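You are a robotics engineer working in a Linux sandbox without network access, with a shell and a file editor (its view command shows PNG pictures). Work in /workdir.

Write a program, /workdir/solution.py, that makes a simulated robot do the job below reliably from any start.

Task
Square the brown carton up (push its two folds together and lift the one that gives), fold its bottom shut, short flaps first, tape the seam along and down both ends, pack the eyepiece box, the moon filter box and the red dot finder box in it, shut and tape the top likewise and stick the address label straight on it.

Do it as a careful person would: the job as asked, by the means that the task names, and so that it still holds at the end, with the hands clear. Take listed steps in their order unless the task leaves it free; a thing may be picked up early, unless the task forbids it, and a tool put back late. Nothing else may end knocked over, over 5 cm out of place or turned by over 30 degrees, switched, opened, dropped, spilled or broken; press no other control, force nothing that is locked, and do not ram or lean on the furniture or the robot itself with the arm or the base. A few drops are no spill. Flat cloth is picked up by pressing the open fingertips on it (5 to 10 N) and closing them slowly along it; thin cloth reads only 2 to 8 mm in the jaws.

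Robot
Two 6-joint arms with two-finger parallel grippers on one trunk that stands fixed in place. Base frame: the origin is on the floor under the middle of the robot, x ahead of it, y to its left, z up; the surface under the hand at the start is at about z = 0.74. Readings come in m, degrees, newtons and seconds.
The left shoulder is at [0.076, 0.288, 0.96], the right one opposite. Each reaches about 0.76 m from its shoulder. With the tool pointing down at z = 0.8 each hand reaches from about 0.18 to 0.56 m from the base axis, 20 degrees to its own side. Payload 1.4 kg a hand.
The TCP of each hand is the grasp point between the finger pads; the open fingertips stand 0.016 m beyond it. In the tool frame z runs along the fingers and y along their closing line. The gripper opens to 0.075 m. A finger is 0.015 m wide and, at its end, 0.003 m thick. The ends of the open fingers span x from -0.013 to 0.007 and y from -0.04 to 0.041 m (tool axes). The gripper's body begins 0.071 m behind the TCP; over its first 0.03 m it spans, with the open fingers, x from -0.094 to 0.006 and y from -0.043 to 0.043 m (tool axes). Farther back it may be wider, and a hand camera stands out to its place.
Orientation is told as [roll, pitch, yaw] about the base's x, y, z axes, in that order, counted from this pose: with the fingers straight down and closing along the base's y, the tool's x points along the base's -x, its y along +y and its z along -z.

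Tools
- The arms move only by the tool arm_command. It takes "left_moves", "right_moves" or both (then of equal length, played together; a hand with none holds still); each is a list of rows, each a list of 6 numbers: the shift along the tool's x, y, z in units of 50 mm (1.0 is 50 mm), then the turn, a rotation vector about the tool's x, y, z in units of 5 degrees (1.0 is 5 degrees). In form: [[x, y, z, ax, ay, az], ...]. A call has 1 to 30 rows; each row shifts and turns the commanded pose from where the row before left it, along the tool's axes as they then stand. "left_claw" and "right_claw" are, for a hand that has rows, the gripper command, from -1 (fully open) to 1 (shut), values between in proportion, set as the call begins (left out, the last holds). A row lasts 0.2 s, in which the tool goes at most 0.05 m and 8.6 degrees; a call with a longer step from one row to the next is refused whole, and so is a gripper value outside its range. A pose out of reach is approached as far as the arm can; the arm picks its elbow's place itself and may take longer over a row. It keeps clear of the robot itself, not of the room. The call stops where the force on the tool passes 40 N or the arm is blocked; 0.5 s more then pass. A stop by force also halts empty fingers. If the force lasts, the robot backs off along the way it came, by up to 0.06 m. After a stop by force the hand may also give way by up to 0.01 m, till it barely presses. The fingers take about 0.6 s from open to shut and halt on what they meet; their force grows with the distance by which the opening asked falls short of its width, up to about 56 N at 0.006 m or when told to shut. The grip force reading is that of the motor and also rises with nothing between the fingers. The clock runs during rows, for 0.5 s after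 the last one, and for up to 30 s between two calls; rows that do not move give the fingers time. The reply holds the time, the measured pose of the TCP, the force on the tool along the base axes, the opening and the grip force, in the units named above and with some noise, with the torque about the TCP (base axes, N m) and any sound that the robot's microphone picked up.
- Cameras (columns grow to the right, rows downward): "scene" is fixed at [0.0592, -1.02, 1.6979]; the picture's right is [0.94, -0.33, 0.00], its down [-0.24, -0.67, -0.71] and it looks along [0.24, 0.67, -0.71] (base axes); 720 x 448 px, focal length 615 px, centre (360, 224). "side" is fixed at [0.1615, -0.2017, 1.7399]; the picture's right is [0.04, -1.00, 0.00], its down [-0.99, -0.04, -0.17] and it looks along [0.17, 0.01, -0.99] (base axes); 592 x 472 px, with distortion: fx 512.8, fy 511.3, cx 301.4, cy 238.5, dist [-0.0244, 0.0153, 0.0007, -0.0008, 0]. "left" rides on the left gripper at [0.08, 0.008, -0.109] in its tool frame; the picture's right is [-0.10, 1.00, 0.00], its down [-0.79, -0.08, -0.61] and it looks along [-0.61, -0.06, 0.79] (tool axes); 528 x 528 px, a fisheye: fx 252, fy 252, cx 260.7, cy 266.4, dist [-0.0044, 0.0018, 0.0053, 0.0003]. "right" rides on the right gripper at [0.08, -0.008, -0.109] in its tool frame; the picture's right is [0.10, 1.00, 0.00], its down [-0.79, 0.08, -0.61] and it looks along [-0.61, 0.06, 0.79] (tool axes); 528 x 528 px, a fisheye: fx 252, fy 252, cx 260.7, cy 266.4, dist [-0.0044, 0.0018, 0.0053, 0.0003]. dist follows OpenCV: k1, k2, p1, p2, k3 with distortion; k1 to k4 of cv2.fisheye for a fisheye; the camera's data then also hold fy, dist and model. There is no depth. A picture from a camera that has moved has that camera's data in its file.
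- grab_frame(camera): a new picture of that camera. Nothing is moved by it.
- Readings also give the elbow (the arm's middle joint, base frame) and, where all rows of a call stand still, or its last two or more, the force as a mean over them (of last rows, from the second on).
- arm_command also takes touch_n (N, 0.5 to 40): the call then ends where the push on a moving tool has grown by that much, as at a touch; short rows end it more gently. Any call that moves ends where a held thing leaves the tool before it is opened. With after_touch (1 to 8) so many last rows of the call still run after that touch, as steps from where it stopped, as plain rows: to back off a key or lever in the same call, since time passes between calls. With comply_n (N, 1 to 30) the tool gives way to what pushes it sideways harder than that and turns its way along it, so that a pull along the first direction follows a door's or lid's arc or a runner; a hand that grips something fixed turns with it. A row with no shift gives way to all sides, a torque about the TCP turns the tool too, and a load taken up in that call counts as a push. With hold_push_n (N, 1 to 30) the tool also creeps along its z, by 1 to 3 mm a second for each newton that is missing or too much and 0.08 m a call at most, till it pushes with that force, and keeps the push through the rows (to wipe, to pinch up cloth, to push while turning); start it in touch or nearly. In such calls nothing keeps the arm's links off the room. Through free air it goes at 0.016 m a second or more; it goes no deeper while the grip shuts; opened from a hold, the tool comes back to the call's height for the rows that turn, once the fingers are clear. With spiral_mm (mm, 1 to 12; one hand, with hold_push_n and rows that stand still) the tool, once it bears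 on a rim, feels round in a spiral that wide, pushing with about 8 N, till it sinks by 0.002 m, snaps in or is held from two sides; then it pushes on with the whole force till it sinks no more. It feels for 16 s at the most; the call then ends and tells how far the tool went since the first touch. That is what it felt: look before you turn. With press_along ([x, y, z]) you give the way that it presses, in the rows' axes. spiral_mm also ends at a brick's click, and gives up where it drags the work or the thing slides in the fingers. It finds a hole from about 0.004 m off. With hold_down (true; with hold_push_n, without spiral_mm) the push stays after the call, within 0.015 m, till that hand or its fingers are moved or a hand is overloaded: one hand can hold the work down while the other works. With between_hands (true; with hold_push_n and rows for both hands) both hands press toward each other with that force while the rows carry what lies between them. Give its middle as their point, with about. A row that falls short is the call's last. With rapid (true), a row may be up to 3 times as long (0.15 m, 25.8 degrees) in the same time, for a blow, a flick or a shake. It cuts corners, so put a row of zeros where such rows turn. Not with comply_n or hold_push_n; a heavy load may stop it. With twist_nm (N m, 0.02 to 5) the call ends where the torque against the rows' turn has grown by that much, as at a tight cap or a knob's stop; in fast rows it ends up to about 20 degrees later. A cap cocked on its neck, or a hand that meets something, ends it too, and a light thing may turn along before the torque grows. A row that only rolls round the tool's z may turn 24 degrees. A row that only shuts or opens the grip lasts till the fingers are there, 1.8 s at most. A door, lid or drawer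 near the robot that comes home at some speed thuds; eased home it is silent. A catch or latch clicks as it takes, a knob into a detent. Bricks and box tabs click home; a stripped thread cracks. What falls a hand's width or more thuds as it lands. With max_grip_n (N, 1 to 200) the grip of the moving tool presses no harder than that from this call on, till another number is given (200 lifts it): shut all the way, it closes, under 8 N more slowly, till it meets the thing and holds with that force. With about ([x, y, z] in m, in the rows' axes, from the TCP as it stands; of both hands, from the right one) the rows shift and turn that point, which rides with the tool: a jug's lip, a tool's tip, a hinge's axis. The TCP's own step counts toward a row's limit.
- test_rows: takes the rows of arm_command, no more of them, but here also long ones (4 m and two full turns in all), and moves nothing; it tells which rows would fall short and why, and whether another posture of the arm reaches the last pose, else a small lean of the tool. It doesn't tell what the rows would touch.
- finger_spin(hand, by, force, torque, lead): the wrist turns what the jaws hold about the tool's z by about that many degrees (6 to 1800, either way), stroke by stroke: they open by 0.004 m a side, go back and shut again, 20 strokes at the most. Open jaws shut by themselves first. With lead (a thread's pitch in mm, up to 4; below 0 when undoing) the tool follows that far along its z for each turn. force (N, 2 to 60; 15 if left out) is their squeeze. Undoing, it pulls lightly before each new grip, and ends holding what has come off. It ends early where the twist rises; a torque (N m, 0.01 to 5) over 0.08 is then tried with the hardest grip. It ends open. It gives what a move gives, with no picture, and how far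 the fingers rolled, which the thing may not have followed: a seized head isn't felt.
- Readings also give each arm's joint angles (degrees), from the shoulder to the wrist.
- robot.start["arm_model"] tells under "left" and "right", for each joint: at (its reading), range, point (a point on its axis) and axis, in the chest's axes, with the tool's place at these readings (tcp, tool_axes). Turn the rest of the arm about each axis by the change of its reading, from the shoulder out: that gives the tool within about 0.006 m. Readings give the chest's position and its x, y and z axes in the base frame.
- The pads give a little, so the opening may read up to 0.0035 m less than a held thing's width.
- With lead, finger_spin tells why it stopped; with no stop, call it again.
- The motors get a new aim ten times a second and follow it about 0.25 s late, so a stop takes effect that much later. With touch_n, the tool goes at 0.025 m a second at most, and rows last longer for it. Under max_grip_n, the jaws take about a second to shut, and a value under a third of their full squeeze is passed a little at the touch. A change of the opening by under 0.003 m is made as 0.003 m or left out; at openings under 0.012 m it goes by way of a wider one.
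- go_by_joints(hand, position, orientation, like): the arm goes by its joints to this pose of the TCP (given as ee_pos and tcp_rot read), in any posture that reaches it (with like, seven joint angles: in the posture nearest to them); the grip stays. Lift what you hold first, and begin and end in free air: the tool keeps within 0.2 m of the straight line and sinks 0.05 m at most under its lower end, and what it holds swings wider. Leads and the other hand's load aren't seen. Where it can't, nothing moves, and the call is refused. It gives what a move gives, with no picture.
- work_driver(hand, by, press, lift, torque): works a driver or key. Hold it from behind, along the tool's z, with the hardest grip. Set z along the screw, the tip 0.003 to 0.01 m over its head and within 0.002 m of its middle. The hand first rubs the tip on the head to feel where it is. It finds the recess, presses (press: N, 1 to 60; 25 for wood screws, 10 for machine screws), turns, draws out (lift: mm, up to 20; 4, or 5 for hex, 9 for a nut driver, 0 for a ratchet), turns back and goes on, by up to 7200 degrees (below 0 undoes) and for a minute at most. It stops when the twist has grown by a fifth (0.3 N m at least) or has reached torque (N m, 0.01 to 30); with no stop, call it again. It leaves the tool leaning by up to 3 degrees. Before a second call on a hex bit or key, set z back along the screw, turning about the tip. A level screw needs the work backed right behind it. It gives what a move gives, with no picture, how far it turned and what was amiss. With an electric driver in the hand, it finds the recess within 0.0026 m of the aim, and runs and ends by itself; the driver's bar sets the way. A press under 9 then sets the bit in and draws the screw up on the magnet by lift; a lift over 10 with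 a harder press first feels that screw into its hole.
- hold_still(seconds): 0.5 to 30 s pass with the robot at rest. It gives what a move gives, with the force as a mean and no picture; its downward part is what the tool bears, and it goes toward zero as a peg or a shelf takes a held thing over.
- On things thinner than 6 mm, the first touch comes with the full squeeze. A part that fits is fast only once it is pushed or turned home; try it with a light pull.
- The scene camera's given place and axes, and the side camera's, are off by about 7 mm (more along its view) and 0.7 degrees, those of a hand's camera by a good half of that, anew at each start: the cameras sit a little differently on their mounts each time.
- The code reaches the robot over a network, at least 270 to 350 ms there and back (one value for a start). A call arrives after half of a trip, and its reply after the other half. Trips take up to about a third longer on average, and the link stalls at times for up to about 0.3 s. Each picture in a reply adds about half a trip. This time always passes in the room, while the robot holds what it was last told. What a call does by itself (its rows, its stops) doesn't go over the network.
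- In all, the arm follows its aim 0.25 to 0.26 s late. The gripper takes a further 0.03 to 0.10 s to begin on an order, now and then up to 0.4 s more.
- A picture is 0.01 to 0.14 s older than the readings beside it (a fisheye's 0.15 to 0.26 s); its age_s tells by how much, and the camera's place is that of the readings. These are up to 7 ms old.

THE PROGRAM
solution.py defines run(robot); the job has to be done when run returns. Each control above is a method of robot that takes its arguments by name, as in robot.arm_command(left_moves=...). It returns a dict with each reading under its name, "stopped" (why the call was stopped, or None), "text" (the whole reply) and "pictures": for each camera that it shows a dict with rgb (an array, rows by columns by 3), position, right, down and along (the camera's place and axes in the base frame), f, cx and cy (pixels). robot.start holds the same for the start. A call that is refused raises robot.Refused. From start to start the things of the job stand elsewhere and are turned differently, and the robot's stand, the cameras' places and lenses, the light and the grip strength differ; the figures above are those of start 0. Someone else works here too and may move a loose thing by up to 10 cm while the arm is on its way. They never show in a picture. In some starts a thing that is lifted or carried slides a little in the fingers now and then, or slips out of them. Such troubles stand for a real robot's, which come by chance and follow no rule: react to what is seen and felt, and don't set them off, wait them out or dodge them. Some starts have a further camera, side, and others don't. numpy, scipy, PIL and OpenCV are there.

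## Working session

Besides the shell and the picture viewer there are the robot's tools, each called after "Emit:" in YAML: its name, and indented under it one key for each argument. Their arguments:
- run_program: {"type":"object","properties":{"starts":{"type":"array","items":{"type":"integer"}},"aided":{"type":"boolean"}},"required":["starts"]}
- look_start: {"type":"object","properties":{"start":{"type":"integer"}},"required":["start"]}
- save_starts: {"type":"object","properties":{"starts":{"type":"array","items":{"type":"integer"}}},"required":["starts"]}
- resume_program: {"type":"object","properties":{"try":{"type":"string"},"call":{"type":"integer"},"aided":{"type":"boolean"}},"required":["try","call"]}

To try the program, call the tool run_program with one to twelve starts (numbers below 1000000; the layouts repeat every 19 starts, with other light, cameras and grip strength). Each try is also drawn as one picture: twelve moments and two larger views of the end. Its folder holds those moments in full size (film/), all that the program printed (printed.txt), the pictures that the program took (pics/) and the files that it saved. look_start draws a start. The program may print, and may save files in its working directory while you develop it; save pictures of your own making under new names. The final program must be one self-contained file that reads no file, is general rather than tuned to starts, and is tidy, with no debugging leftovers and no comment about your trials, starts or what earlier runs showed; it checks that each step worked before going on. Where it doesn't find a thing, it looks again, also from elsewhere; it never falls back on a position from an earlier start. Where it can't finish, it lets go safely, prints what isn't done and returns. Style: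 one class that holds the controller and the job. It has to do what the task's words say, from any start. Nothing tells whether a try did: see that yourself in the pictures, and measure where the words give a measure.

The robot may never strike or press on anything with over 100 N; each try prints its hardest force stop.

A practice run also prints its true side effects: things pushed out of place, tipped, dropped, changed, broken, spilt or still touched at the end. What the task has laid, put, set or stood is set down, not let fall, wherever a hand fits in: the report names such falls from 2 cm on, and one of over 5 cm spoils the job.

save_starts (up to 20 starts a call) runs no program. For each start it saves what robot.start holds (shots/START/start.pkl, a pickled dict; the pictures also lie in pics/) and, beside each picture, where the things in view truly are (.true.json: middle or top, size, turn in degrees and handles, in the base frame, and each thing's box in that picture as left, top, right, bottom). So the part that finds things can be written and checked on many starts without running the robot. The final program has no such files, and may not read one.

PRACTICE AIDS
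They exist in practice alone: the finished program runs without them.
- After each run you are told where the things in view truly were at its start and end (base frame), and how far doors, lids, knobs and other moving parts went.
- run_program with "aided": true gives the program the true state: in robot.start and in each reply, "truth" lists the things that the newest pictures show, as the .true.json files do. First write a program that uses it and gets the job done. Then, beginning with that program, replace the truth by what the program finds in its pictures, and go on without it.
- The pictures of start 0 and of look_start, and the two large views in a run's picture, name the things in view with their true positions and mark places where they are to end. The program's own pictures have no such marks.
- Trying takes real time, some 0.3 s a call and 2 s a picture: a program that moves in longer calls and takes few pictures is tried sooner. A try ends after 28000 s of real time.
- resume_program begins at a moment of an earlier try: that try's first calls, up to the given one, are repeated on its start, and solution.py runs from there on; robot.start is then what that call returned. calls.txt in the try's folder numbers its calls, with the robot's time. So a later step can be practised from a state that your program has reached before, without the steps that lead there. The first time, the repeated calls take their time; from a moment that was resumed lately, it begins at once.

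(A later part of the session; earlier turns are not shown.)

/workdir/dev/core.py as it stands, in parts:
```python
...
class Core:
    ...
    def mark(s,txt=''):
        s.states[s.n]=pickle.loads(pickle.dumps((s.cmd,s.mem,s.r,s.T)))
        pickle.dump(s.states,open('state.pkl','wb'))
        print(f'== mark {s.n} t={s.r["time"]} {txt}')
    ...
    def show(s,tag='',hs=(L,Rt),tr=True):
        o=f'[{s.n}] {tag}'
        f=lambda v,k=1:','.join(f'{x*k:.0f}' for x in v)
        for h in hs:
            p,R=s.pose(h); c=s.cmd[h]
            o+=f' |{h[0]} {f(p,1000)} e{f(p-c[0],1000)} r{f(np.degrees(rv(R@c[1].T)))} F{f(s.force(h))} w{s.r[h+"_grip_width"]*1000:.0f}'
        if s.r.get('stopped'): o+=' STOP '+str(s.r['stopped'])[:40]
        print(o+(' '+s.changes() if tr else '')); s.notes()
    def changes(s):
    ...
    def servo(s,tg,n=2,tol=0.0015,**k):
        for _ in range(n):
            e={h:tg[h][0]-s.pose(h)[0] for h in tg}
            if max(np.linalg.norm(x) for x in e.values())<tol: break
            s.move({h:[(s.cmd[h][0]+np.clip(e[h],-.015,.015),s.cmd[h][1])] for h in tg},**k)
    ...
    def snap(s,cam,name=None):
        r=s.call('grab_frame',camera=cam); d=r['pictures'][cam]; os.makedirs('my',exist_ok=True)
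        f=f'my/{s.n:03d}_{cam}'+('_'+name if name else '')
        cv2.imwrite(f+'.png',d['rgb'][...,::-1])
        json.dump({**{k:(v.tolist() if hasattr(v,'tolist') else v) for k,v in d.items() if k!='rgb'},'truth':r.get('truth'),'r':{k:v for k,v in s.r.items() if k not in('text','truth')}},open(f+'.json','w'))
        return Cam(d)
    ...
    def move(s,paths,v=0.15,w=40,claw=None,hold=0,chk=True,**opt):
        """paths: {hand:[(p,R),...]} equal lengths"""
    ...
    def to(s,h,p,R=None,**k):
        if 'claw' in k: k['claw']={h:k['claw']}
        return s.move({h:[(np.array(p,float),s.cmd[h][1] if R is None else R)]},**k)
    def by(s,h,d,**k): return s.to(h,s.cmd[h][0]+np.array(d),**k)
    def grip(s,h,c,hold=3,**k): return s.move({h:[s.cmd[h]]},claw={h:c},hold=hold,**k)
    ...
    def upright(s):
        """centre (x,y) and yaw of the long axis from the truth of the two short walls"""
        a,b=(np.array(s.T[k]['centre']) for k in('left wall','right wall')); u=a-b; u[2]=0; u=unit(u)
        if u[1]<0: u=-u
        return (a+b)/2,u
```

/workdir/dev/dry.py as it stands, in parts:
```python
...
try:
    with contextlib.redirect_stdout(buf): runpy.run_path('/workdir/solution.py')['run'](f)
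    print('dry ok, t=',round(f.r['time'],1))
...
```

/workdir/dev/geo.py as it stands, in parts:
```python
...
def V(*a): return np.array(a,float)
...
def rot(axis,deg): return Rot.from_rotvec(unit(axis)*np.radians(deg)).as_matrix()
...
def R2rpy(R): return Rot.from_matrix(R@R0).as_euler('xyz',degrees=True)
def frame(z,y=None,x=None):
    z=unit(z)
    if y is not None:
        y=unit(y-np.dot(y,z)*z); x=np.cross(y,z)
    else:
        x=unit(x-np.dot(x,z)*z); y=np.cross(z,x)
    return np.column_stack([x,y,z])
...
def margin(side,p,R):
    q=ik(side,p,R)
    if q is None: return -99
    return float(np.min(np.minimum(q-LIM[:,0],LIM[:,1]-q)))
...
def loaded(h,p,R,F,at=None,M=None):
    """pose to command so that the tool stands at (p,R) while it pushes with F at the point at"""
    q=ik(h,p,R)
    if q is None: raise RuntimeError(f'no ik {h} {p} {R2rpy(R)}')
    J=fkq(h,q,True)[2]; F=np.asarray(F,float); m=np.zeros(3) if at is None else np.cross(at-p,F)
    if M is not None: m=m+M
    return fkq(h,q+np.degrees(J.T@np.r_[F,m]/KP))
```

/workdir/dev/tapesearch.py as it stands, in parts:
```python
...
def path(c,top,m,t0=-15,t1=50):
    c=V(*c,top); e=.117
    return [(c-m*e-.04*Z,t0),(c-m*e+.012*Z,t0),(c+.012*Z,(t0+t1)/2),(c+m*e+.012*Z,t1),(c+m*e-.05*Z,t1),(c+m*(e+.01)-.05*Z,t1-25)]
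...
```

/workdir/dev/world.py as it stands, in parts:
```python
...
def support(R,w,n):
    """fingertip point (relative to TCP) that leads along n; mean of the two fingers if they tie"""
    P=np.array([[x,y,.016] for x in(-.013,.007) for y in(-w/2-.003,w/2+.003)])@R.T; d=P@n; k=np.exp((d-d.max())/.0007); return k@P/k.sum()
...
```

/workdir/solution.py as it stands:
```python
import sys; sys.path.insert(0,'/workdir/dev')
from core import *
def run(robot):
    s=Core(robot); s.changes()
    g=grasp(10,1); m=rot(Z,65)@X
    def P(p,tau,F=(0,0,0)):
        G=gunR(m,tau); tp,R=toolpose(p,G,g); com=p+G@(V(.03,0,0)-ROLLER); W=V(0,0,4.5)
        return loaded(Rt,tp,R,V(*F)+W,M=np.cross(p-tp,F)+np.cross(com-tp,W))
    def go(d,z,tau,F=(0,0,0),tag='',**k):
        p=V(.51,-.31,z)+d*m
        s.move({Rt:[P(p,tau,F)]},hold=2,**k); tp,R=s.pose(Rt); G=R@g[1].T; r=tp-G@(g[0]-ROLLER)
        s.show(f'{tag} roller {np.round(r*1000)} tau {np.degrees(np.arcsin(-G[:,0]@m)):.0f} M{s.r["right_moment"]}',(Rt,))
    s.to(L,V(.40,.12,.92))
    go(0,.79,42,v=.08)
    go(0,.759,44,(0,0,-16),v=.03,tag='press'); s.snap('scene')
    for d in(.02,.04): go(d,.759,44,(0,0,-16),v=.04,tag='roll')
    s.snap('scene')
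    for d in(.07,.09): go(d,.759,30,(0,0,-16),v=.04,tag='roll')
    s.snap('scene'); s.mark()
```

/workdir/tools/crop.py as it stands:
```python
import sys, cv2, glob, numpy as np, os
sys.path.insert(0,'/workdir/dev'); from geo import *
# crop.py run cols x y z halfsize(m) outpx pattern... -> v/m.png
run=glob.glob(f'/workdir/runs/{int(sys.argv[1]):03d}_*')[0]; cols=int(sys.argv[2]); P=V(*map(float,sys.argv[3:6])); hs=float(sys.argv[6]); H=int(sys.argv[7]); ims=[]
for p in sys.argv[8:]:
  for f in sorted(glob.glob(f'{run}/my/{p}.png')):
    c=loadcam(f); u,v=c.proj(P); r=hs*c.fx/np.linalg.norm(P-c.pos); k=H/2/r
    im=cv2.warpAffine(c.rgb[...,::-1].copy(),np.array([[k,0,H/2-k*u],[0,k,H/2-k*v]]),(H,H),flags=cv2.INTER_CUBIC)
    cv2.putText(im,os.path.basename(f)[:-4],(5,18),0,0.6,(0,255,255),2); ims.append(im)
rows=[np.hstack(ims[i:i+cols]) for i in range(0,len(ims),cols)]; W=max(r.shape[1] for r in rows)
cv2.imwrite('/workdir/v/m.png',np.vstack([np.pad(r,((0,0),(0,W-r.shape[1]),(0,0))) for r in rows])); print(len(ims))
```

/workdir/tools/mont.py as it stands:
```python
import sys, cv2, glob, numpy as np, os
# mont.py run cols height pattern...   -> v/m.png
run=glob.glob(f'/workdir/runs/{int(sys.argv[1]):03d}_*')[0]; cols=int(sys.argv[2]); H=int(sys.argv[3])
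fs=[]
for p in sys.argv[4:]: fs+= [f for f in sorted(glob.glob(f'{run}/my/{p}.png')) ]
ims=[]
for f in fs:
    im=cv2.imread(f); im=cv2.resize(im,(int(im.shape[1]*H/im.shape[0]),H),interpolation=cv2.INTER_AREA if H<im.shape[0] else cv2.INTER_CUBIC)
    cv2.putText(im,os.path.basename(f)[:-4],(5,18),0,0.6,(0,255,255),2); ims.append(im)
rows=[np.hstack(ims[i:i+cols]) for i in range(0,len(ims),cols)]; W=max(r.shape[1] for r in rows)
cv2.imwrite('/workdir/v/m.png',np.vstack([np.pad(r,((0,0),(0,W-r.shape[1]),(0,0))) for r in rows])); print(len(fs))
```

View /workdir/v/m.png

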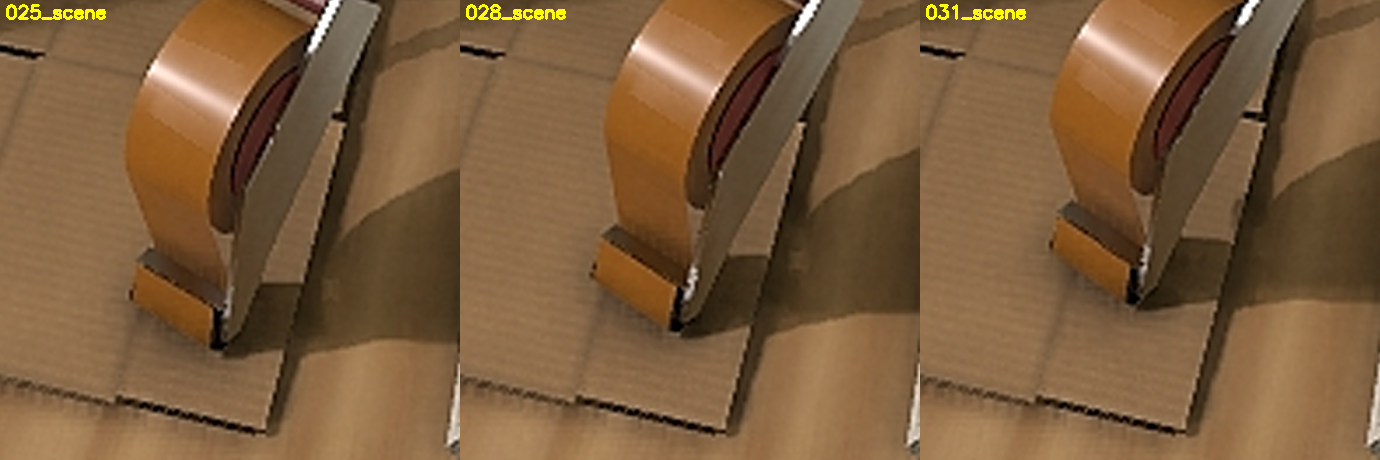

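```bash
cd /workdir
python3 - <<'E'
s=open('/workdir/solution.py').read()
i=s.index('    go(0,.79,42')
s=s[:i]+'''    go(0,.79,-41,v=.08)
    go(0,.759,-41,(0,0,-14),v=.03,tag='press'); s.snap('scene')
    for d in(.03,.06): go(d,.759,-35,V(0,0,-14)+3*m,v=.04,tag='roll')
    s.snap('scene')
    for d in(.09,.12): go(d,.759,-10,V(0,0,-14)+3*m,v=.04,tag='roll')
    s.snap('scene'); s.mark()
'''
s=s.replace('V(.51,-.31,z)','V(.47,-.32,z)').replace('rot(Z,65)','rot(Z,75)')
open('/workdir/solution.py','w').write(s)
E
python3 dev/dry.py 27 21
```

```text
resume 027_start4 21
dry ok, t= 65.3
```

Emit:
resume_program:
  try: "027_start4"
  call: 21
  aided: true

```text
start 4: the program ran to its end; ended at 67 s after 10 calls; force stops 0; side effects: parcel gun is still touched; picture: runs/029_start4/film.png
truly, at the start (base frame, m): brown carton middle [0.44, -0.12, 0.742], turned -90.0 degrees; eyepiece box middle [0.439, 0.325, 0.771], turned -99.0 degrees; brown carton inside top [0.395, -0.12, 0.818], turned -90.0 degrees; moon filter box middle [0.428, 0.256, 0.761], turned -99.0 degrees; red dot finder box middle [0.417, 0.187, 0.769], turned -99.0 degrees; address label middle [0.564, 0.16, 0.815], turned -90.0 degrees; brown carton left bottom flap middle [0.355, -0.09, 0.748], turned to 0.0 degrees (shut 90.0, open 0.0); brown carton front bottom flap middle [0.351, -0.12, 0.742], turned to 0.0 degrees (shut 90.0, open 0.0); goods board middle [0.428, 0.256, 0.744], turned -99.0 degrees; brown carton left wall middle [0.44, -0.09, 0.748], turned to 2.0 degrees (shut 90.0, open 0.0); brown carton back bottom flap middle [0.351, -0.27, 0.751], turned to 0.0 degrees (shut 90.0, open 0.0); brown carton right bottom flap middle [0.355, -0.3,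 0.744], turned to -0.0 degrees (shut 90.0, open 0.0); brown carton back wall middle [0.44, -0.27, 0.751], turned to 178.0 degrees (shut 90.0, open 0.0); brown carton left top flap middle [0.525, -0.09, 0.748], turned to 0.0 degrees (shut 90.0, open 0.0); brown carton front top flap middle [0.529, -0.12, 0.742], turned to 0.0 degrees (shut 90.0, open 0.0); brown carton right wall middle [0.44, -0.3, 0.744], turned to 2.0 degrees (shut 90.0, open 0.0)
truly, at the end (base frame, m): brown carton middle [0.436, -0.107, 0.742], turned -92.0 degrees; eyepiece box middle [0.439, 0.325, 0.771], turned -99.0 degrees; brown carton inside top [0.392, -0.106, 0.819], turned -92.0 degrees; moon filter box middle [0.428, 0.256, 0.761], turned -99.0 degrees; red dot finder box middle [0.417, 0.187, 0.769], turned -99.0 degrees; address label middle [0.564, 0.16, 0.815], turned -90.0 degrees; red tape gun middle [0.476, -0.264, 0.894], turned 77.0 degrees; brown carton back top flap middle [0.521, -0.259, 0.75], turned to 0.4 degrees (shut 90.0, open 0.0); brown carton back wall middle [0.432, -0.257, 0.751], turned to 178.0 degrees (shut 90.0, open 0.0); brown carton right top flap middle [0.516, -0.289, 0.744], turned to 0.0 degrees (shut 90.0, open 0.0); brown carton right wall middle [0.431, -0.287, 0.744], turned to 2.0 degrees (shut 90.0, open 0.0); goods board middle [0.428, 0.256, 0.744], turned -99.0 degrees; brown carton back bottom flap middle [0.343, -0.254, 0.751], turned to 0.0 degrees (shut 90.0, open 0.0); label feeder middle [0.59, 0.16, 0.777], turned -90.0 degrees; brown carton right bottom flap middle [0.346, -0.285, 0.744], turned to 0.0 degrees (shut 90.0, open 0.0); brown carton front top flap middle [0.525, -0.109, 0.742], turned to 0.1 degrees (shut 90.0, open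 0.0)
truly, parts that move: brown carton left bottom flap turns from 90 (shut) to 0 (open) degrees: 0 at the start, 0 to 0 on the way, 0 at the end; brown carton front bottom flap turns from 90 (shut) to 0 (open) degrees: 0 at the start, 0 to 0 on the way, 0 at the end; brown carton left wall turns from 90 (shut) to 0 (open) degrees: 2 at the start, 2 to 2 on the way, 2 at the end; brown carton back bottom flap turns from 90 (shut) to 0 (open) degrees: 0 at the start, 0 to 0 on the way, 0 at the end; brown carton right bottom flap turns from 90 (shut) to 0 (open) degrees: -0 at the start, -0 to -0 on the way, 0 at the end; brown carton back wall turns from 90 (shut) to 0 (open) degrees: 178 at the start, 178 to 178 on the way, 178 at the end; brown carton left top flap turns from 90 (shut) to 0 (open) degrees: 0 at the start, 0 to 0 on the way, 0 at the end; brown carton front top flap turns from 90 (shut) to 0 (open) degrees: 0 at the start, 0 to 0.1 on the way, 0.1 at the end
[23]  roller [ 468. -318.  789.] tau -41 M[-0.12, 0.02, -0.03] |r 434,-464,913 e-10,5,-30 r2,6,-1 F-1,1,-3 w22 G=431,-445,862,71,91 goods=428,256,744,-99,0 rB=0
[24] press roller [ 471. -328.  756.] tau -39 M[1.67, -0.25, 0.14] |r 436,-469,886 e18,-0,48 r4,-10,-0 F-2,-1,10 w22 C=436,-107,745,-92,2 G=433,-448,840,74,90
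[26] roll roller [ 473. -280.  758.] tau -37 M[1.36, -0.41, 0.01] |r 447,-418,892 e28,-12,56 r3,-12,-3 F0,-2,7 w22 G=441,-400,846,76,89 bB=0
[27] roll roller [ 481. -251.  758.] tau -36 M[1.43, -0.33, 0.03] |r 456,-388,894 e33,-10,65 r4,-15,-3 F-0,-2,8 w22 G=450,-371,848,76,89
[29] roll roller [ 492. -212.  758.] tau -13 M[0.77, -0.19, 0.01] |r 483,-287,937 e42,2,73 r6,-17,-3 F0,-1,7 w22 C=436,-107,743,-92,1 G=470,-293,893,77,89
[30] roll roller [ 497. -186.  758.] tau -12 M[0.69, -0.1, 0.01] |r 489,-257,938 e39,6,73 r7,-17,-2 F-1,-2,8 w22 G=476,-264,894,77,90
== mark 31 t=66.1
```

```bash
cd /workdir; python3 tools/crop.py 29 3 .48 -.28 .77 .14 460 '*scene'
```

```text
3
```

View /workdir/v/m.png

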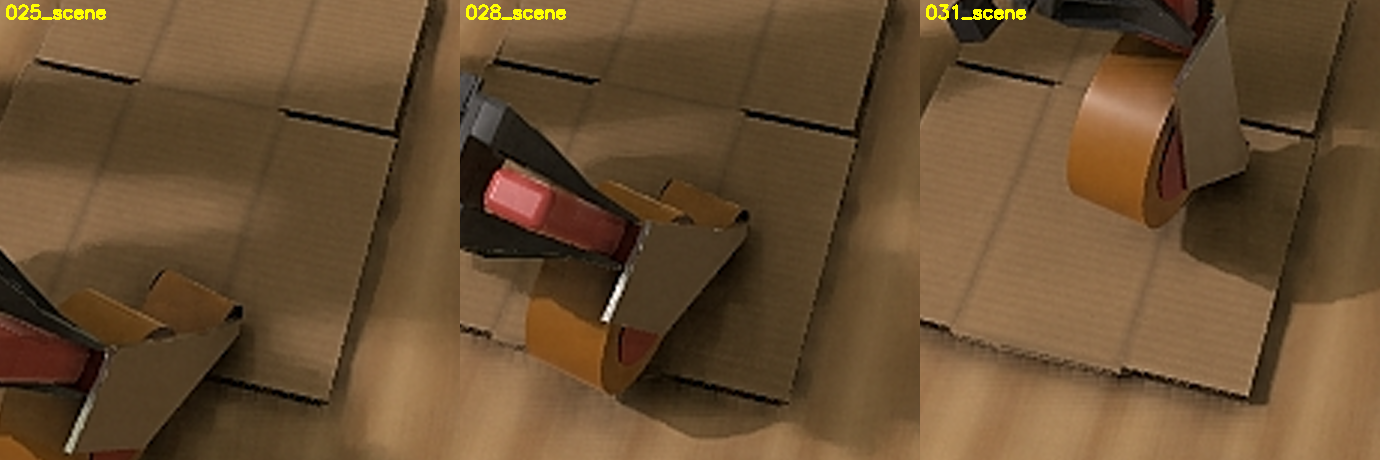

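```bash
cd /workdir
cat dev/pick.py; python3 - <<'E'
import sys,pickle; sys.path.insert(0,'/workdir/dev')
from geo import *
st=pickle.load(open('/workdir/runs/023_start4/state.pkl','rb')); print(st.keys())
cmd,mem,r,T=st[85]
for h in cmd: print(h,cmd[h][0],R2rpy(cmd[h][1]))
for k,t in T.items():
    if 'wall' in k or 'flap' in k or 'carton' in k: print(k,t.get('centre'),t.get('now'))
print(mem)
E
```

```text
"""search a hand orientation for a list of tip points"""
from world import *
import itertools
def best(h,tips,obs,w=0,tilts=range(0,61,10),spins=range(-105,106,15),sides=range(-45,46,15),fing=(),n=3,mgk=1.0):
    res=[]
    for t,sp,sd_ in itertools.product(tilts,spins,sides):
        R=nat(h,tips[0],t,sp,sd_); mg=min(margin(h,*tcp(p,R)) for p in tips)
        if mg<4: continue
        o={}
        for p in tips:
            for k,v in clear(h,*tcp(p,R),w,obs).items():
                if k.startswith('fing/') and k[5:] in fing: continue
                o[k]=min(o.get(k,9),v)
        res.append((round(min(mg*mgk,min(o.values())*1000)),t,sp,sd_,round(mg),worst(o,1),R2rpy(R).round().tolist()))
    res.sort(reverse=True); return res[:n]
dict_keys([85, 94, 99])
left [0.42324269 0.03147202 0.92293591] [-31.85891597 -16.10078396 -31.9540446 ]
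right [ 0.34372288 -0.26529996  0.92293591] [ 31.85891597 -16.10078396   1.9540446 ]
brown carton [0.309, -0.092, 0.866] None
left bottom flap [0.4, -0.012, 0.951] 1.0
front bottom flap [0.31, -0.092, 0.955] 0.7
left wall [0.4, -0.011, 0.866] 80.5
back bottom flap [0.455, -0.141, 0.955] 0.0
right bottom flap [0.365, -0.221, 0.951] 1.5
back wall [0.455, -0.141, 0.866] 99.5
left top flap [0.399, -0.012, 0.782] 1.2
front top flap [0.31, -0.092, 0.778] 1.0
right wall [0.364, -0.222, 0.866] 80.5
back top flap [0.455, -0.141, 0.778] 0.3
right top flap [0.364, -0.222, 0.782] -0.0
{'dz': {'left': np.float64(0.002186736840386061), 'right': np.float64(0.003703026920608976)}, 'A': array([0.4081675 , 0.04298401, 0.74      ]), 'C': array([ 0.41445036, -0.31696116,  0.74      ]), 'ex': array([ 0.01745241, -0.9998477 ,  0.        ]), 'Ry': array([[ 0.9998477 , -0.01745241,  0.        ],
       [ 0.01745241,  0.9998477 ,  0.        ],
       [ 0.        ,  0.        ,  1.        ]])}
```

```bash
cd /workdir; cat > /tmp/a.py <<'E'
import sys; sys.path.insert(0,'/workdir/dev')
from world import *
def side(h,u,t,spin=0,lean=0):
    sg=1 if h=='left' else -1; t=np.radians(t); n=np.cross(u,Z)
    R=frame(-Z*np.cos(t)-sg*u*np.sin(t),x=sg*u*np.cos(t)-Z*np.sin(t))
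    return rot(Z,sg*spin)@rot(u,-lean)@R
for c,psi in(((.385,-.105),80),((.385,-.105),90),((.42,-.105),80),((.42,-.105),90),((.46,-.105),90),((.42,-.06),90),((.42,0),90)):
    u=rot(Z,psi)@X; n=np.cross(u,Z); c=V(*c,0); print(c,psi)
    for name,h,pts in(('Lpinch','left',[(.03,-.077,.972),(.03,-.077,1.02)]),('Rpinch','right',[(-.03,-.077,.972),(-.03,-.077,1.02)]),('Rshort','right',[(-.13,-.02,.985),(-.065,0,.965),(-.055,0,.90)]),('Lshort','left',[(.13,0,.985),(.065,0,.965),(.055,0,.90)]),('Lnear','left',[(0,-.1,.985),(0,-.02,.93)]),('Rfar','right',[(0,.1,.985),(0,.02,.93)]),('Lfar','left',[(0,.1,.985),(0,.02,.93)]),('Rnear','right',[(0,-.1,.985),(0,-.02,.93)])):
        print('  ',name,[round(min(margin(h,c+a*u+b*n+z*Z,side(h,u,t)) for a,b,z in pts)) for t in(20,30,40,50,60,70)],end='')
        if name in('Lshort','Rnear'): print()
E
python3 /tmp/a.py
```

```text
[ 0.385 -0.105  0.   ] 80
   Lpinch [4, 18, 31, 44, 40, 32]   Rpinch [17, 25, 32, 40, 36, 26]   Rshort [18, 20, 22, 22, 20, 14]   Lshort [7, 16, 23, 31, 30, 20]
   Lnear [13, 29, 42, 48, 40, 32]   Rfar [6, 17, 26, 36, 33, 23]   Lfar [-99, -99, -99, -99, -99, 28]   Rnear [27, 36, 45, 46, 37, 27]
[ 0.385 -0.105  0.   ] 90
   Lpinch [7, 24, 39, 54, 51, 45]   Rpinch [13, 18, 22, 26, 29, 19]   Rshort [13, 13, 12, 9, 3, -8]   Lshort [15, 26, 36, 46, 36, 28]
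   Lnear [16, 33, 48, 55, 49, 43]   Rfar [-2, 8, 16, 23, 29, 19]   Lfar [-99, -99, -99, 23, 42, 35]   Rnear [24, 30, 36, 41, 31, 20]
[ 0.42  -0.105  0.   ] 80
   Lpinch [-8, 12, 26, 39, 38, 30]   Rpinch [16, 23, 31, 40, 35, 25]   Rshort [17, 20, 22, 23, 22, 18]   Lshort [-99, 8, 16, 24, 30, 20]
   Lnear [-99, 21, 36, 47, 38, 30]   Rfar [-99, 7, 20, 31, 32, 23]   Lfar [-99, -99, -99, -99, -99, -99]   Rnear [25, 34, 44, 45, 36, 26]
[ 0.42  -0.105  0.   ] 90
   Lpinch [-5, 19, 35, 50, 48, 42]   Rpinch [12, 16, 21, 25, 29, 19]   Rshort [11, 12, 11, 8, 2, -8]   Lshort [4, 21, 32, 43, 35, 26]
   Lnear [-99, 28, 45, 53, 46, 40]   Rfar [-99, -99, 5, 14, 22, 19]   Lfar [-99, -99, -99, -99, 27, 33]   Rnear [22, 28, 34, 40, 30, 20]
[ 0.46  -0.105  0.   ] 90
   Lpinch [-99, 9, 29, 45, 45, 38]   Rpinch [8, 14, 18, 22, 26, 18]   Rshort [8, 8, 7, 5, 0, -10]   Lshort [-99, 9, 25, 36, 34, 25]
   Lnear [-99, -99, 37, 51, 44, 37]   Rfar [-99, -99, -99, -99, 3, 19]   Lfar [-99, -99, -99, -99, -99, 18]   Rnear [19, 26, 32, 38, 30, 19]
[ 0.42 -0.06  0.  ] 90
   Lpinch [8, 22, 35, 49, 44, 37]   Rpinch [13, 20, 27, 34, 32, 22]   Rshort [14, 16, 17, 18, 16, 10]   Lshort [12, 21, 29, 38, 32, 22]
   Lnear [18, 32, 46, 51, 43, 36]   Rfar [-99, -99, 3, 19, 31, 21]   Lfar [-99, -99, -99, -99, 38, 30]   Rnear [23, 31, 40, 43, 33, 24]
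[0.42 0.   0.  ] 90
   Lpinch [12, 22, 32, 43, 38, 29]   Rpinch [12, 22, 32, 43, 38, 29]   Rshort [15, 21, 25, 30, 29, 19]   Lshort [13, 18, 23, 28, 29, 18]
   Lnear [22, 33, 44, 47, 38, 30]   Rfar [-99, -99, -99, 21, 34, 25]   Lfar [-99, -99, -99, 21, 34, 25]   Rnear [22, 33, 44, 47, 38, 30]
```

```bash
cd /workdir; cat >> dev/core.py <<'E'
def side(h,u,t,spin=0,lean=0):
    sg=1 if h=='left' else -1; t=np.radians(t)
    R=frame(-Z*np.cos(t)-sg*u*np.sin(t),x=sg*u*np.cos(t)-Z*np.sin(t))
    return rot(Z,sg*spin)@rot(u,-lean)@R
def other(h): return L if h==Rt else Rt
SG={L:1,Rt:-1}
E
cat > solution.py <<'E'
import sys; sys.path.insert(0,'/workdir/dev')
from core import *
def run(robot):
    s=Core(robot); s.changes()
    c,u=s.upright(); n=np.cross(u,Z); f=V(*s.T['brown carton']['centre'][:2],0); c=f+.077*n
    s.mem.update(c=c,u=u)
    def short(h,c,u):
        n=np.cross(u,Z); o=other(h); sg=SG[h]
        Ro=side(o,u,50); Rh=side(h,u,50); pin=c-.0767*n-sg*.035*u+.972*Z
        def at(th,F=0,off=0,lat=-.018):
            t=np.radians(th); d=Z*np.cos(t)-sg*u*np.sin(t); nn=-sg*u*np.cos(t)-Z*np.sin(t)
            q=c+sg*.105*u+.913*Z+.055*d-(.0035+off)*nn+lat*n*max(0,1-th/90)
            return loaded(h,q-support(Rh,0,nn),Rh,F*nn,q)
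        s.move({k:[(s.cmd[k][0]+V(0,0,max(0,1.03-s.cmd[k][0][2]))+SG[k]*.01*u,side(k,u,50))] for k in(L,Rt)},claw={o:-.3,h:1})
        s.move({o:[(pin+.06*Z,Ro)],h:[(at(0,0,.025)[0]+.05*Z,Rh)]})
        s.move({o:[(pin,Ro)],h:[at(0,0,.025)]},v=.06); s.servo({o:(pin,Ro)}); s.show('at')
        s.grip(o,1,hold=5,max_grip_n=25); s.show('pinch'); s.snap(o); s.snap(h)
        for ths in((0,10,20),(30,45),(60,75),(90,100),(108,116)):
            s.move({h:[at(t,4 if t else 2) for t in ths]},v=.04,hold=1); s.show(f'th{ths[-1]}')
        s.snap(h); s.snap('scene')
        s.move({h:[at(t) for t in(90,70,50)]},v=.08,hold=1); s.show('back')
        s.to(h,at(30,0,.02)[0]+.04*Z); s.grip(o,-.3); s.by(o,.06*Z); s.show('free'); s.snap(h); s.mark()
    short(Rt,c,u)
    if not s.dry: c,u=s.upright(); c[2]=0
    short(L,c,u)
E
python3 dev/dry.py 23 85
```

```text
resume 023_start4 85
dry ok, t= 217.8
```

Emit:
resume_program:
  try: "023_start4"
  call: 85
  aided: true

```text
start 4: the program ran to its end; ended at 229 s after 38 calls; force stops 0; side effects: none; picture: runs/030_start4/film.png
truly, at the start (base frame, m): brown carton middle [0.44, -0.12, 0.742], turned -90.0 degrees; eyepiece box middle [0.439, 0.325, 0.771], turned -99.0 degrees; brown carton inside top [0.395, -0.12, 0.818], turned -90.0 degrees; moon filter box middle [0.428, 0.256, 0.761], turned -99.0 degrees; red dot finder box middle [0.417, 0.187, 0.769], turned -99.0 degrees; address label middle [0.564, 0.16, 0.815], turned -90.0 degrees; brown carton left bottom flap middle [0.355, -0.09, 0.748], turned to 0.0 degrees (shut 90.0, open 0.0); brown carton front bottom flap middle [0.351, -0.12, 0.742], turned to 0.0 degrees (shut 90.0, open 0.0); goods board middle [0.428, 0.256,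 0.744], turned -99.0 degrees; brown carton left wall middle [0.44, -0.09, 0.748], turned to 2.0 degrees (shut 90.0, open 0.0); brown carton back bottom flap middle [0.351, -0.27, 0.751], turned to 0.0 degrees (shut 90.0, open 0.0); brown carton right bottom flap middle [0.355, -0.3, 0.744], turned to -0.0 degrees (shut 90.0, open 0.0); brown carton back wall middle [0.44, -0.27, 0.751], turned to 178.0 degrees (shut 90.0, open 0.0); brown carton left top flap middle [0.525, -0.09, 0.748], turned to 0.0 degrees (shut 90.0, open 0.0); brown carton front top flap middle [0.529, -0.12, 0.742], turned to 0.0 degrees (shut 90.0, open 0.0); brown carton right wall middle [0.44, -0.3, 0.744], turned to 2.0 degrees (shut 90.0, open 0.0)
truly, at the end (base frame, m): brown carton middle [0.312, -0.092, 0.866], turned -97.0 degrees; eyepiece box middle [0.439, 0.325, 0.771], turned -99.0 degrees; brown carton inside top [0.389, -0.102, 0.911], turned -97.0 degrees; moon filter box middle [0.428, 0.256, 0.761], turned -99.0 degrees; red dot finder box middle [0.417, 0.187, 0.769], turned -99.0 degrees; address label middle [0.564, 0.16, 0.815], turned -90.0 degrees; brown carton left bottom flap middle [0.395, -0.021, 0.951], turned to 1.5 degrees (shut 90.0, open 0.0); brown carton front bottom flap middle [0.312, -0.092, 0.955], turned to -0.8 degrees (shut 90.0, open 0.0); brown carton left wall middle [0.396, -0.02, 0.866], turned to 70.2 degrees (shut 90.0, open 0.0); brown carton right bottom flap middle [0.367, -0.231, 0.951], turned to 1.3 degrees (shut 90.0, open 0.0); brown carton back bottom flap middle [0.45, -0.161, 0.955], turned to 0.0 degrees (shut 90.0, open 0.0); brown carton right wall middle [0.367, -0.232, 0.866], turned to 70.2 degrees (shut 90.0, open 0.0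); brown carton back wall middle [0.45, -0.161, 0.866], turned to 109.8 degrees (shut 90.0, open 0.0); brown carton left top flap middle [0.395, -0.021, 0.782], turned to 1.2 degrees (shut 90.0, open 0.0); brown carton front top flap middle [0.312, -0.092, 0.778], turned to -0.9 degrees (shut 90.0, open 0.0); brown carton right top flap middle [0.366, -0.232, 0.782], turned to -0.0 degrees (shut 90.0, open 0.0)
truly, parts that move: brown carton left bottom flap turns from 90 (shut) to 0 (open) degrees: 0 at the start, 0 to 6.3 on the way, 1.5 at the end; brown carton front bottom flap turns from 90 (shut) to 0 (open) degrees: 0 at the start, -2.8 to 0.7 on the way, -0.8 at the end; brown carton left wall turns from 90 (shut) to 0 (open) degrees: 2 at the start, 2 to 123 on the way, 70.2 at the end; brown carton back bottom flap turns from 90 (shut) to 0 (open) degrees: 0 at the start, 0 to 0 on the way, 0 at the end; brown carton right bottom flap turns from 90 (shut) to 0 (open) degrees: -0 at the start, -0 to 5 on the way, 1.3 at the end; brown carton back wall turns from 90 (shut) to 0 (open) degrees: 178 at the start, 57 to 178 on the way, 109.8 at the end; brown carton left top flap turns from 90 (shut) to 0 (open) degrees: 0 at the start, 0 to 1.3 on the way, 1.2 at the end; brown carton front top flap turns from 90 (shut) to 0 (open) degrees: 0 at the start, -1.1 to 1 on the way, -0.9 at the end
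[89] at |l 314,-58,973 e-2,-1,6 r-1,-0,-0 F0,0,1 w49 |r 341,-258,971 e-0,-4,3 r-1,0,-0 F1,-0,1 w0 fT=1
[90] pinch |l 314,-58,971 e-2,-1,5 r-1,-0,-0 F0,-0,1 w3 |r 341,-258,971 e-0,-4,3 r-1,0,-0 F0,0,0 w0 
[93] th20 |l 315,-58,971 e-2,-1,5 r-1,-0,-0 F1,1,1 w3 |r 355,-208,967 e3,-6,-1 r-1,-1,-1 F0,-2,0 w0 rB=4 W=103
[94] th45 |l 315,-58,971 e-2,-1,5 r-1,-0,-0 F-1,2,1 w3 |r 365,-188,961 e5,-13,-3 r-2,-2,-1 F-0,-3,0 w0 W=117
[95] th75 |l 315,-58,971 e-2,-1,5 r-1,-1,-0 F-0,2,1 w3 |r 377,-179,940 e11,-12,5 r-2,-3,-2 F1,-4,3 w0 W=121
[96] th100 |l 315,-58,971 e-2,-1,5 r-1,-1,-0 F-1,1,2 w3 |r 385,-178,927 e18,-7,19 r0,-5,-1 F2,-6,5 w0 
[97] th116 |l 315,-58,971 e-2,-1,5 r-1,-1,-0 F-1,-0,2 w3 |r 388,-179,917 e22,-1,24 r2,-5,-1 F2,-4,8 w0 fB=-1
[100] back |l 314,-58,972 e-3,-1,5 r-1,-1,-1 F-0,1,2 w3 |r 368,-180,956 e3,-5,-11 r-1,0,-1 F1,-0,-1 w0 C=307,-92,866,-99,90 W=123
[103] free |l 315,-57,1021 e-1,-0,-5 r0,0,-0 F-1,-0,0 w49 |r 353,-219,1006 e-0,0,-6 r-1,1,-0 F0,1,-1 w0 rB=1 W=89
== mark 104 t=198.1 
[108] at |l 389,50,973 e-1,-0,5 r0,-1,0 F-0,-0,1 w0 |r 302,-128,972 e-0,-1,2 r0,0,0 F1,-1,1 w49 
[109] pinch |l 389,50,973 e-1,0,4 r0,-1,0 F0,-0,1 w0 |r 301,-128,971 e-0,-1,0 r0,0,-0 F1,-0,1 w3 C=312,-93,866,-98,90 fB=-3
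[112] th20 |l 381,1,968 e-0,6,2 r0,-0,0 F-1,1,-0 w0 |r 301,-128,971 e-0,-1,0 r0,0,-0 F2,-1,2 w3 W=70
[113] th45 |l 384,-25,961 e3,7,0 r0,-1,1 F-1,2,-1 w0 |r 301,-128,971 e-0,-1,0 r0,0,-0 F0,-1,2 w3 W=53
[114] th75 |l 388,-37,938 e5,3,9 r-1,-1,0 F0,0,2 w0 |r 301,-128,971 e-0,-1,0 r0,0,-0 F1,-0,2 w3 W=49
[115] th100 |l 391,-38,915 e5,-3,14 r-2,-2,-0 F1,-0,2 w0 |r 301,-128,971 e-0,-1,0 r0,0,-0 F0,-1,2 w3 lB=6
[116] th116 |l 392,-33,900 e4,-5,15 r-2,-2,-0 F1,0,2 w0 |r 301,-128,971 e-0,-1,0 r0,0,-0 F0,-1,3 w3 
[119] back |l 386,-29,951 e-0,3,-16 r2,1,1 F0,-1,-1 w0 |r 300,-128,971 e-1,-1,0 r0,0,-0 F1,0,-0 w3 lB=2 fB=-1 W=51 fT=-1
[122] free |l 388,15,1003 e-2,1,-10 r1,1,0 F-0,-0,-1 w0 |r 302,-127,1026 e0,0,-4 r-0,1,0 F-0,-0,-1 w48 W=70
== mark 123 t=228.6
```

```bash
cd /workdir; cat runs/021_start4/printed.txt | cut -c1-220; python3 tools/mont.py 30 3 440 '091_left' '092_right' '098_right' '099_scene' '104_right' '117_left'
```

```text
[74] a-12 |r 287,-191,930 e1,-1,4 r-0,-1,0 F0,0,1 w0 W=78 fT=0
[75] a-6 |r 285,-191,923 e1,-1,4 r-0,-1,0 F0,-0,1 w0 
[76] a0 |r 285,-192,916 e1,-2,4 r-0,-1,0 F0,-0,0 w0 
[77] a6 |r 285,-192,910 e1,-2,4 r-0,-1,0 F1,0,1 w0 
[78] a12 |r 285,-192,905 e1,-2,5 r-0,-1,0 F-0,-1,3 w0 bB=4
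[79] a18 |r 285,-192,901 e-0,-2,7 r-0,-0,-0 F-0,-1,4 w0 bB=8
[80] a26 |r 287,-192,896 e-1,-3,10 r-0,-0,-0 F-1,-1,7 w0 bB=14
[81] a34 |r 288,-192,890 e-3,-2,11 r-1,-0,-0 F-1,-1,8 w0 bB=21 rB=-2
[82] a45 |r 292,-194,881 e-7,-4,12 r-1,1,-0 F-2,-1,8 w0 bB=30 rB=-4
[83] a55 |r 295,-197,874 e-11,-7,12 r-1,2,-0 F-3,-1,9 w0 bB=38 rB=-7 W=76
[84] a45 |r 294,-196,874 e-4,-6,5 r-1,1,0 F1,-1,6 w0 
[85] a30 |r 290,-195,883 e0,-5,0 r-1,1,0 F1,-1,2 w0 bB=28 rB=-4
[86] a15 |r 284,-195,891 e-1,-5,-6 r-1,1,0 F0,-0,-1 w0 bB=19 rB=-2
[87] a0 |r 283,-193,906 e-1,-3,-7 r-1,1,0 F0,-0,-1 w0 
[88] a-15 |r 286,-192,921 e-1,-2,-7 r-1,1,0 F-0,-0,-1 w0 
== mark 88 t=171.9 
6
```

View /workdir/v/m.png

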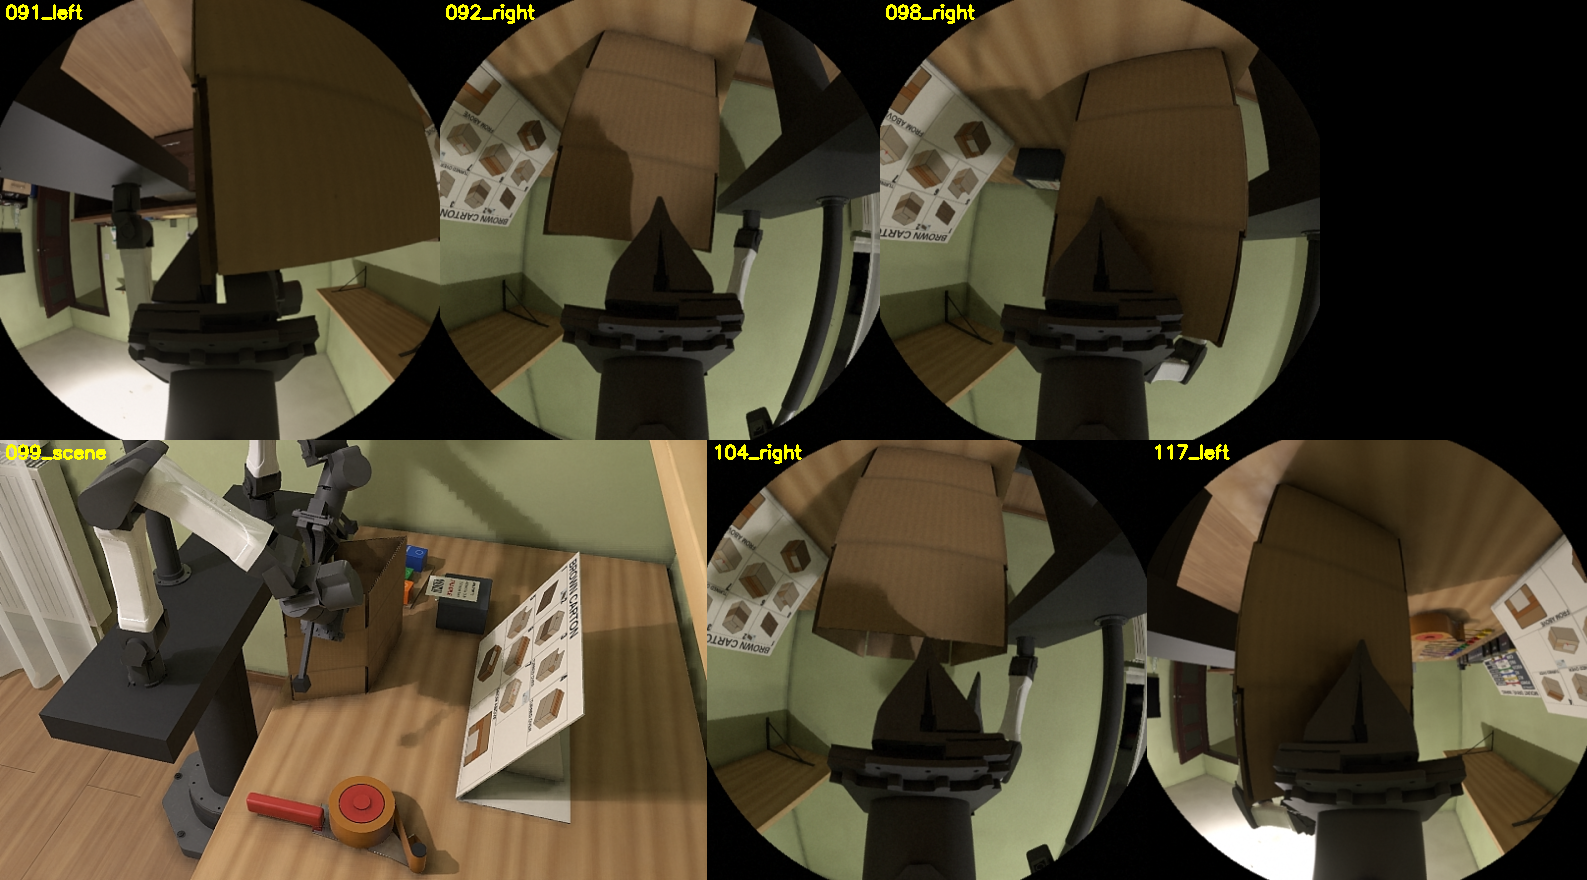

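```bash
cd /workdir
cat > solution.py <<'E'
import sys; sys.path.insert(0,'/workdir/dev')
from core import *
def run(robot):
    s=Core(robot); s.changes()
    c,u=s.upright(); n=np.cross(u,Z); f=V(*s.T['back wall']['centre'][:2],0); c=f-.0767*n
    def short(h,c,u,far,lat,lean):
        n=np.cross(u,Z); o=other(h); sg=SG[h]
        Ro=side(o,u,50); Rh=side(h,u,50,0,lean); pin=c+far*.0767*n-sg*.035*u+.972*Z
        def at(th,F=0,off=0):
            t=np.radians(th); d=Z*np.cos(t)-sg*u*np.sin(t); nn=-sg*u*np.cos(t)-Z*np.sin(t)
            q=c+sg*.105*u+.913*Z+.058*d-(.0035+off)*nn+far*lat*n*np.interp(th,[40,110],[1,.4])
            return loaded(h,q-support(Rh,0,nn),Rh,F*nn,q)
        s.move({k:[(s.cmd[k][0]+V(0,0,max(0,1.03-s.cmd[k][0][2]))+SG[k]*.01*u,side(k,u,50))] for k in(L,Rt)},claw={o:-.3,h:1})
        s.move({o:[(pin+.06*Z,Ro)],h:[(at(0,0,.025)[0]+.05*Z,Rh)]})
        s.move({o:[(pin,Ro)],h:[at(0,0,.025)]},v=.06); s.servo({o:(pin,Ro)}); s.show('at')
        s.grip(o,1,hold=5,max_grip_n=25); s.show('pinch'); s.mark()
        for ths in((0,),(10,),(20,),(30,),(45,),(60,75),(90,100),(108,116)):
            s.move({h:[at(t,5 if t else 2) for t in ths]},v=.04,hold=2); s.show(f'th{ths[-1]}')
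        s.snap(h); s.snap('scene')
        s.move({h:[at(t) for t in(90,70,50)]},v=.08,hold=1); s.show('back')
        s.to(h,at(30,0,.02)[0]+.04*Z); s.grip(o,-.3); s.by(o,.06*Z); s.show('free'); s.snap(h); s.mark()
    short(L,c,u,1,.058,22)
    if not s.dry: c,u=s.upright(); c[2]=0
    short(Rt,c,u,-1,.02,0)
E
python3 dev/dry.py 23 85
```

```text
resume 023_start4 85
dry ok, t= 228.7
```

Emit:
resume_program:
  try: "023_start4"
  call: 85
  aided: true

```text
start 4: the program crashed; ended at 206 s after 22 calls; force stops 0; side effects: none; picture: runs/031_start4/film.png
truly, at the start (base frame, m): brown carton middle [0.44, -0.12, 0.742], turned -90.0 degrees; eyepiece box middle [0.439, 0.325, 0.771], turned -99.0 degrees; brown carton inside top [0.395, -0.12, 0.818], turned -90.0 degrees; moon filter box middle [0.428, 0.256, 0.761], turned -99.0 degrees; red dot finder box middle [0.417, 0.187, 0.769], turned -99.0 degrees; address label middle [0.564, 0.16, 0.815], turned -90.0 degrees; brown carton left bottom flap middle [0.355, -0.09, 0.748], turned to 0.0 degrees (shut 90.0, open 0.0); brown carton front bottom flap middle [0.351, -0.12, 0.742], turned to 0.0 degrees (shut 90.0, open 0.0); goods board middle [0.428, 0.256, 0.744], turned -99.0 degrees; brown carton left wall middle [0.44, -0.09, 0.748], turned to 2.0 degrees (shut 90.0, open 0.0); brown carton back bottom flap middle [0.351, -0.27, 0.751], turned to 0.0 degrees (shut 90.0, open 0.0); brown carton right bottom flap middle [0.355, -0.3, 0.744], turned to -0.0 degrees (shut 90.0, open 0.0); brown carton back wall middle [0.44, -0.27, 0.751], turned to 178.0 degrees (shut 90.0, open 0.0); brown carton left top flap middle [0.525, -0.09, 0.748], turned to 0.0 degrees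 (shut 90.0, open 0.0); brown carton front top flap middle [0.529, -0.12, 0.742], turned to 0.0 degrees (shut 90.0, open 0.0); brown carton right wall middle [0.44, -0.3, 0.744], turned to 2.0 degrees (shut 90.0, open 0.0)
truly, at the end (base frame, m): brown carton middle [0.309, -0.152, 0.866], turned -96.0 degrees; eyepiece box middle [0.439, 0.325, 0.771], turned -99.0 degrees; brown carton inside top [0.385, -0.16, 0.911], turned -96.0 degrees; moon filter box middle [0.428, 0.256, 0.761], turned -99.0 degrees; red dot finder box middle [0.417, 0.187, 0.769], turned -99.0 degrees; address label middle [0.564, 0.16, 0.815], turned -90.0 degrees; brown carton back bottom flap middle [0.462, -0.153, 0.955], turned to 1.2 degrees (shut 90.0, open 0.0); brown carton left bottom flap middle [0.396, -0.046, 0.951], turned to -0.1 degrees (shut 90.0, open 0.0); brown carton right bottom flap middle [0.374, -0.258, 0.951], turned to 1.3 degrees (shut 90.0, open 0.0); brown carton front bottom flap middle [0.309, -0.152, 0.955], turned to 0.2 degrees (shut 90.0, open 0.0); brown carton back wall middle [0.462, -0.153, 0.866], turned to 84.4 degrees (shut 90.0, open 0.0); brown carton left wall middle [0.396, -0.046, 0.866], turned to 95.6 degrees (shut 90.0, open 0.0); brown carton right wall middle [0.375, -0.259, 0.866], turned to 95.6 degrees (shut 90.0, open 0.0); brown carton back top flap middle [0.462, -0.153, 0.778], turned to 0.9 degrees (shut 90.0, open 0.0); brown carton left top flap middle [0.396, -0.047, 0.782], turned to 0.6 degrees (shut 90.0, open 0.0); brown carton right top flap middle [0.374, -0.259, 0.782], turned to -0.0 degrees (shut 90.0, open 0.0)
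truly, parts that move: brown carton left bottom flap turns from 90 (shut) to 0 (open) degrees: 0 at the start, -0.1 to 11.9 on the way, -0.1 at the end; brown carton front bottom flap turns from 90 (shut) to 0 (open) degrees: 0 at the start, 0 to 0.7 on the way, 0.2 at the end; brown carton left wall turns from 90 (shut) to 0 (open) degrees: 2 at the start, 2 to 130.5 on the way, 95.6 at the end; brown carton back bottom flap turns from 90 (shut) to 0 (open) degrees: 0 at the start, 0 to 3.1 on the way, 1.2 at the end; brown carton right bottom flap turns from 90 (shut) to 0 (open) degrees: -0 at the start, -0 to 2.1 on the way, 1.3 at the end; brown carton back wall turns from 90 (shut) to 0 (open) degrees: 178 at the start, 49.5 to 178 on the way, 84.4 at the end; brown carton left top flap turns from 90 (shut) to 0 (open) degrees: 0 at the start, 0 to 1.3 on the way, 0.6 at the end; brown carton front top flap turns from 90 (shut) to 0 (open) degrees: 0 at the start, 0 to 1 on the way, 0 at the end
[90] at |l 461,14,974 e-1,0,3 r-0,0,0 F1,0,0 w0 |r 448,-175,969 e-1,-0,2 r0,-0,0 F-2,0,-1 w49 
[91] pinch |l 461,14,974 e-1,0,3 r-0,0,0 F1,-0,0 w0 |r 448,-176,967 e-2,-2,0 r-0,0,-0 F-1,0,-0 w3 C=309,-94,867,-98,90 bB=2
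== mark 91 t=179.8 
[92] th0 |l 451,-16,976 e-3,4,0 r0,-0,0 F-1,1,-0 w0 |r 448,-176,967 e-2,-2,0 r-0,0,-0 F-1,-0,0 w3 
[93] th10 |l 452,-25,974 e8,14,-1 r1,-1,2 F-1,4,-0 w0 |r 447,-177,967 e-2,-2,0 r-0,0,-0 F-2,-1,0 w3 lB=9
[94] th20 |l 455,-28,967 e12,18,-0 r2,-2,3 F-0,5,0 w0 |r 447,-177,967 e-2,-2,0 r-0,0,-0 F-2,-2,1 w3 C=309,-96,866,-98,90 lB=11
[95] th30 |l 457,-29,958 e17,23,1 r2,-2,4 F1,6,1 w0 |r 447,-178,967 e-2,-3,1 r0,1,-0 F-2,-2,2 w3 
[96] th45 |l 457,-33,952 e29,34,1 r4,-3,6 F2,8,2 w0 |r 447,-180,967 e-3,-5,1 r-0,1,-1 F-2,-4,3 w3 C=308,-99,866,-98,90
[97] th75 |l 431,-49,924 e22,19,9 r2,-3,4 F2,5,5 w0 |r 448,-184,967 e-2,-9,0 r-0,1,-1 F-2,-4,2 w3 C=315,-211,866,-98,90 lB=1 W=122
[98] th100 |l 406,-57,896 e7,-1,11 r-0,-2,1 F0,2,2 w0 |r 449,-184,967 e-1,-9,0 r-0,1,-1 F-2,-3,2 w3 C=318,-213,866,-98,90 bT=2 fT=0
[99] th116 |l 397,-50,876 e-1,-3,7 r-0,-0,-0 F-0,1,1 w0 |r 448,-181,967 e-1,-6,0 r-0,1,-1 F-1,-2,0 w3 C=315,-207,866,-98,90
[102] back |l 429,-57,944 e-11,9,-24 r3,4,1 F-1,2,-2 w0 |r 453,-182,967 e3,-7,1 r-1,-1,-1 F-0,-2,0 w3 C=332,-227,867,-99,90 W=130
[105] free |l 456,-24,1002 e-2,-1,-14 r1,1,0 F1,-0,-1 w0 |r 449,-178,1022 e-0,-3,-5 r-1,0,-0 F-2,1,-1 w49 C=309,-152,866,-96,90 W=96
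== mark 106 t=203.8 
Traceback (most recent call last):
  File "solution.py", line 24, in run
    short(Rt,c,u,-1,.02,0)
    ~~~~~^^^^^^^^^^^^^^^^^
  File "solution.py", line 14, in short
    s.move({o:[(pin+.06*Z,Ro)],h:[(at(0,0,.025)[0]+.05*Z,Rh)]})
    ~~~~~~^^^^^^^^^^^^^^^^^^^^^^^^^^^^^^^^^^^^^^^^^^^^^^^^^^^^^
  File "/workdir/dev/core.py", line 84, in move
    if min(m)<0: i=int(np.argmin(m)); raise RuntimeError(f'unreachable {h} row {i}/{N} {seq[h][i][0]} {R2rpy(seq[h][i][1])} q={ik(h,*seq[h][i])}')
                                      ^^^^^^^^^^^^^^^^^^^^^^^^^^^^^^^^^^^^^^^^^^^^^^^^^^^^^^^^^^^^^^^^^^^^^^^^^^^^^^^^^^^^^^^^^^^^^^^^^^^^^^^^^^^^
RuntimeError: unreachable right row 5/6 [ 0.35  -0.304  1.021] [  0.    -50.     84.369] q=[ -20.064   10.5     90.23    95.813   42.109 -111.821]
```

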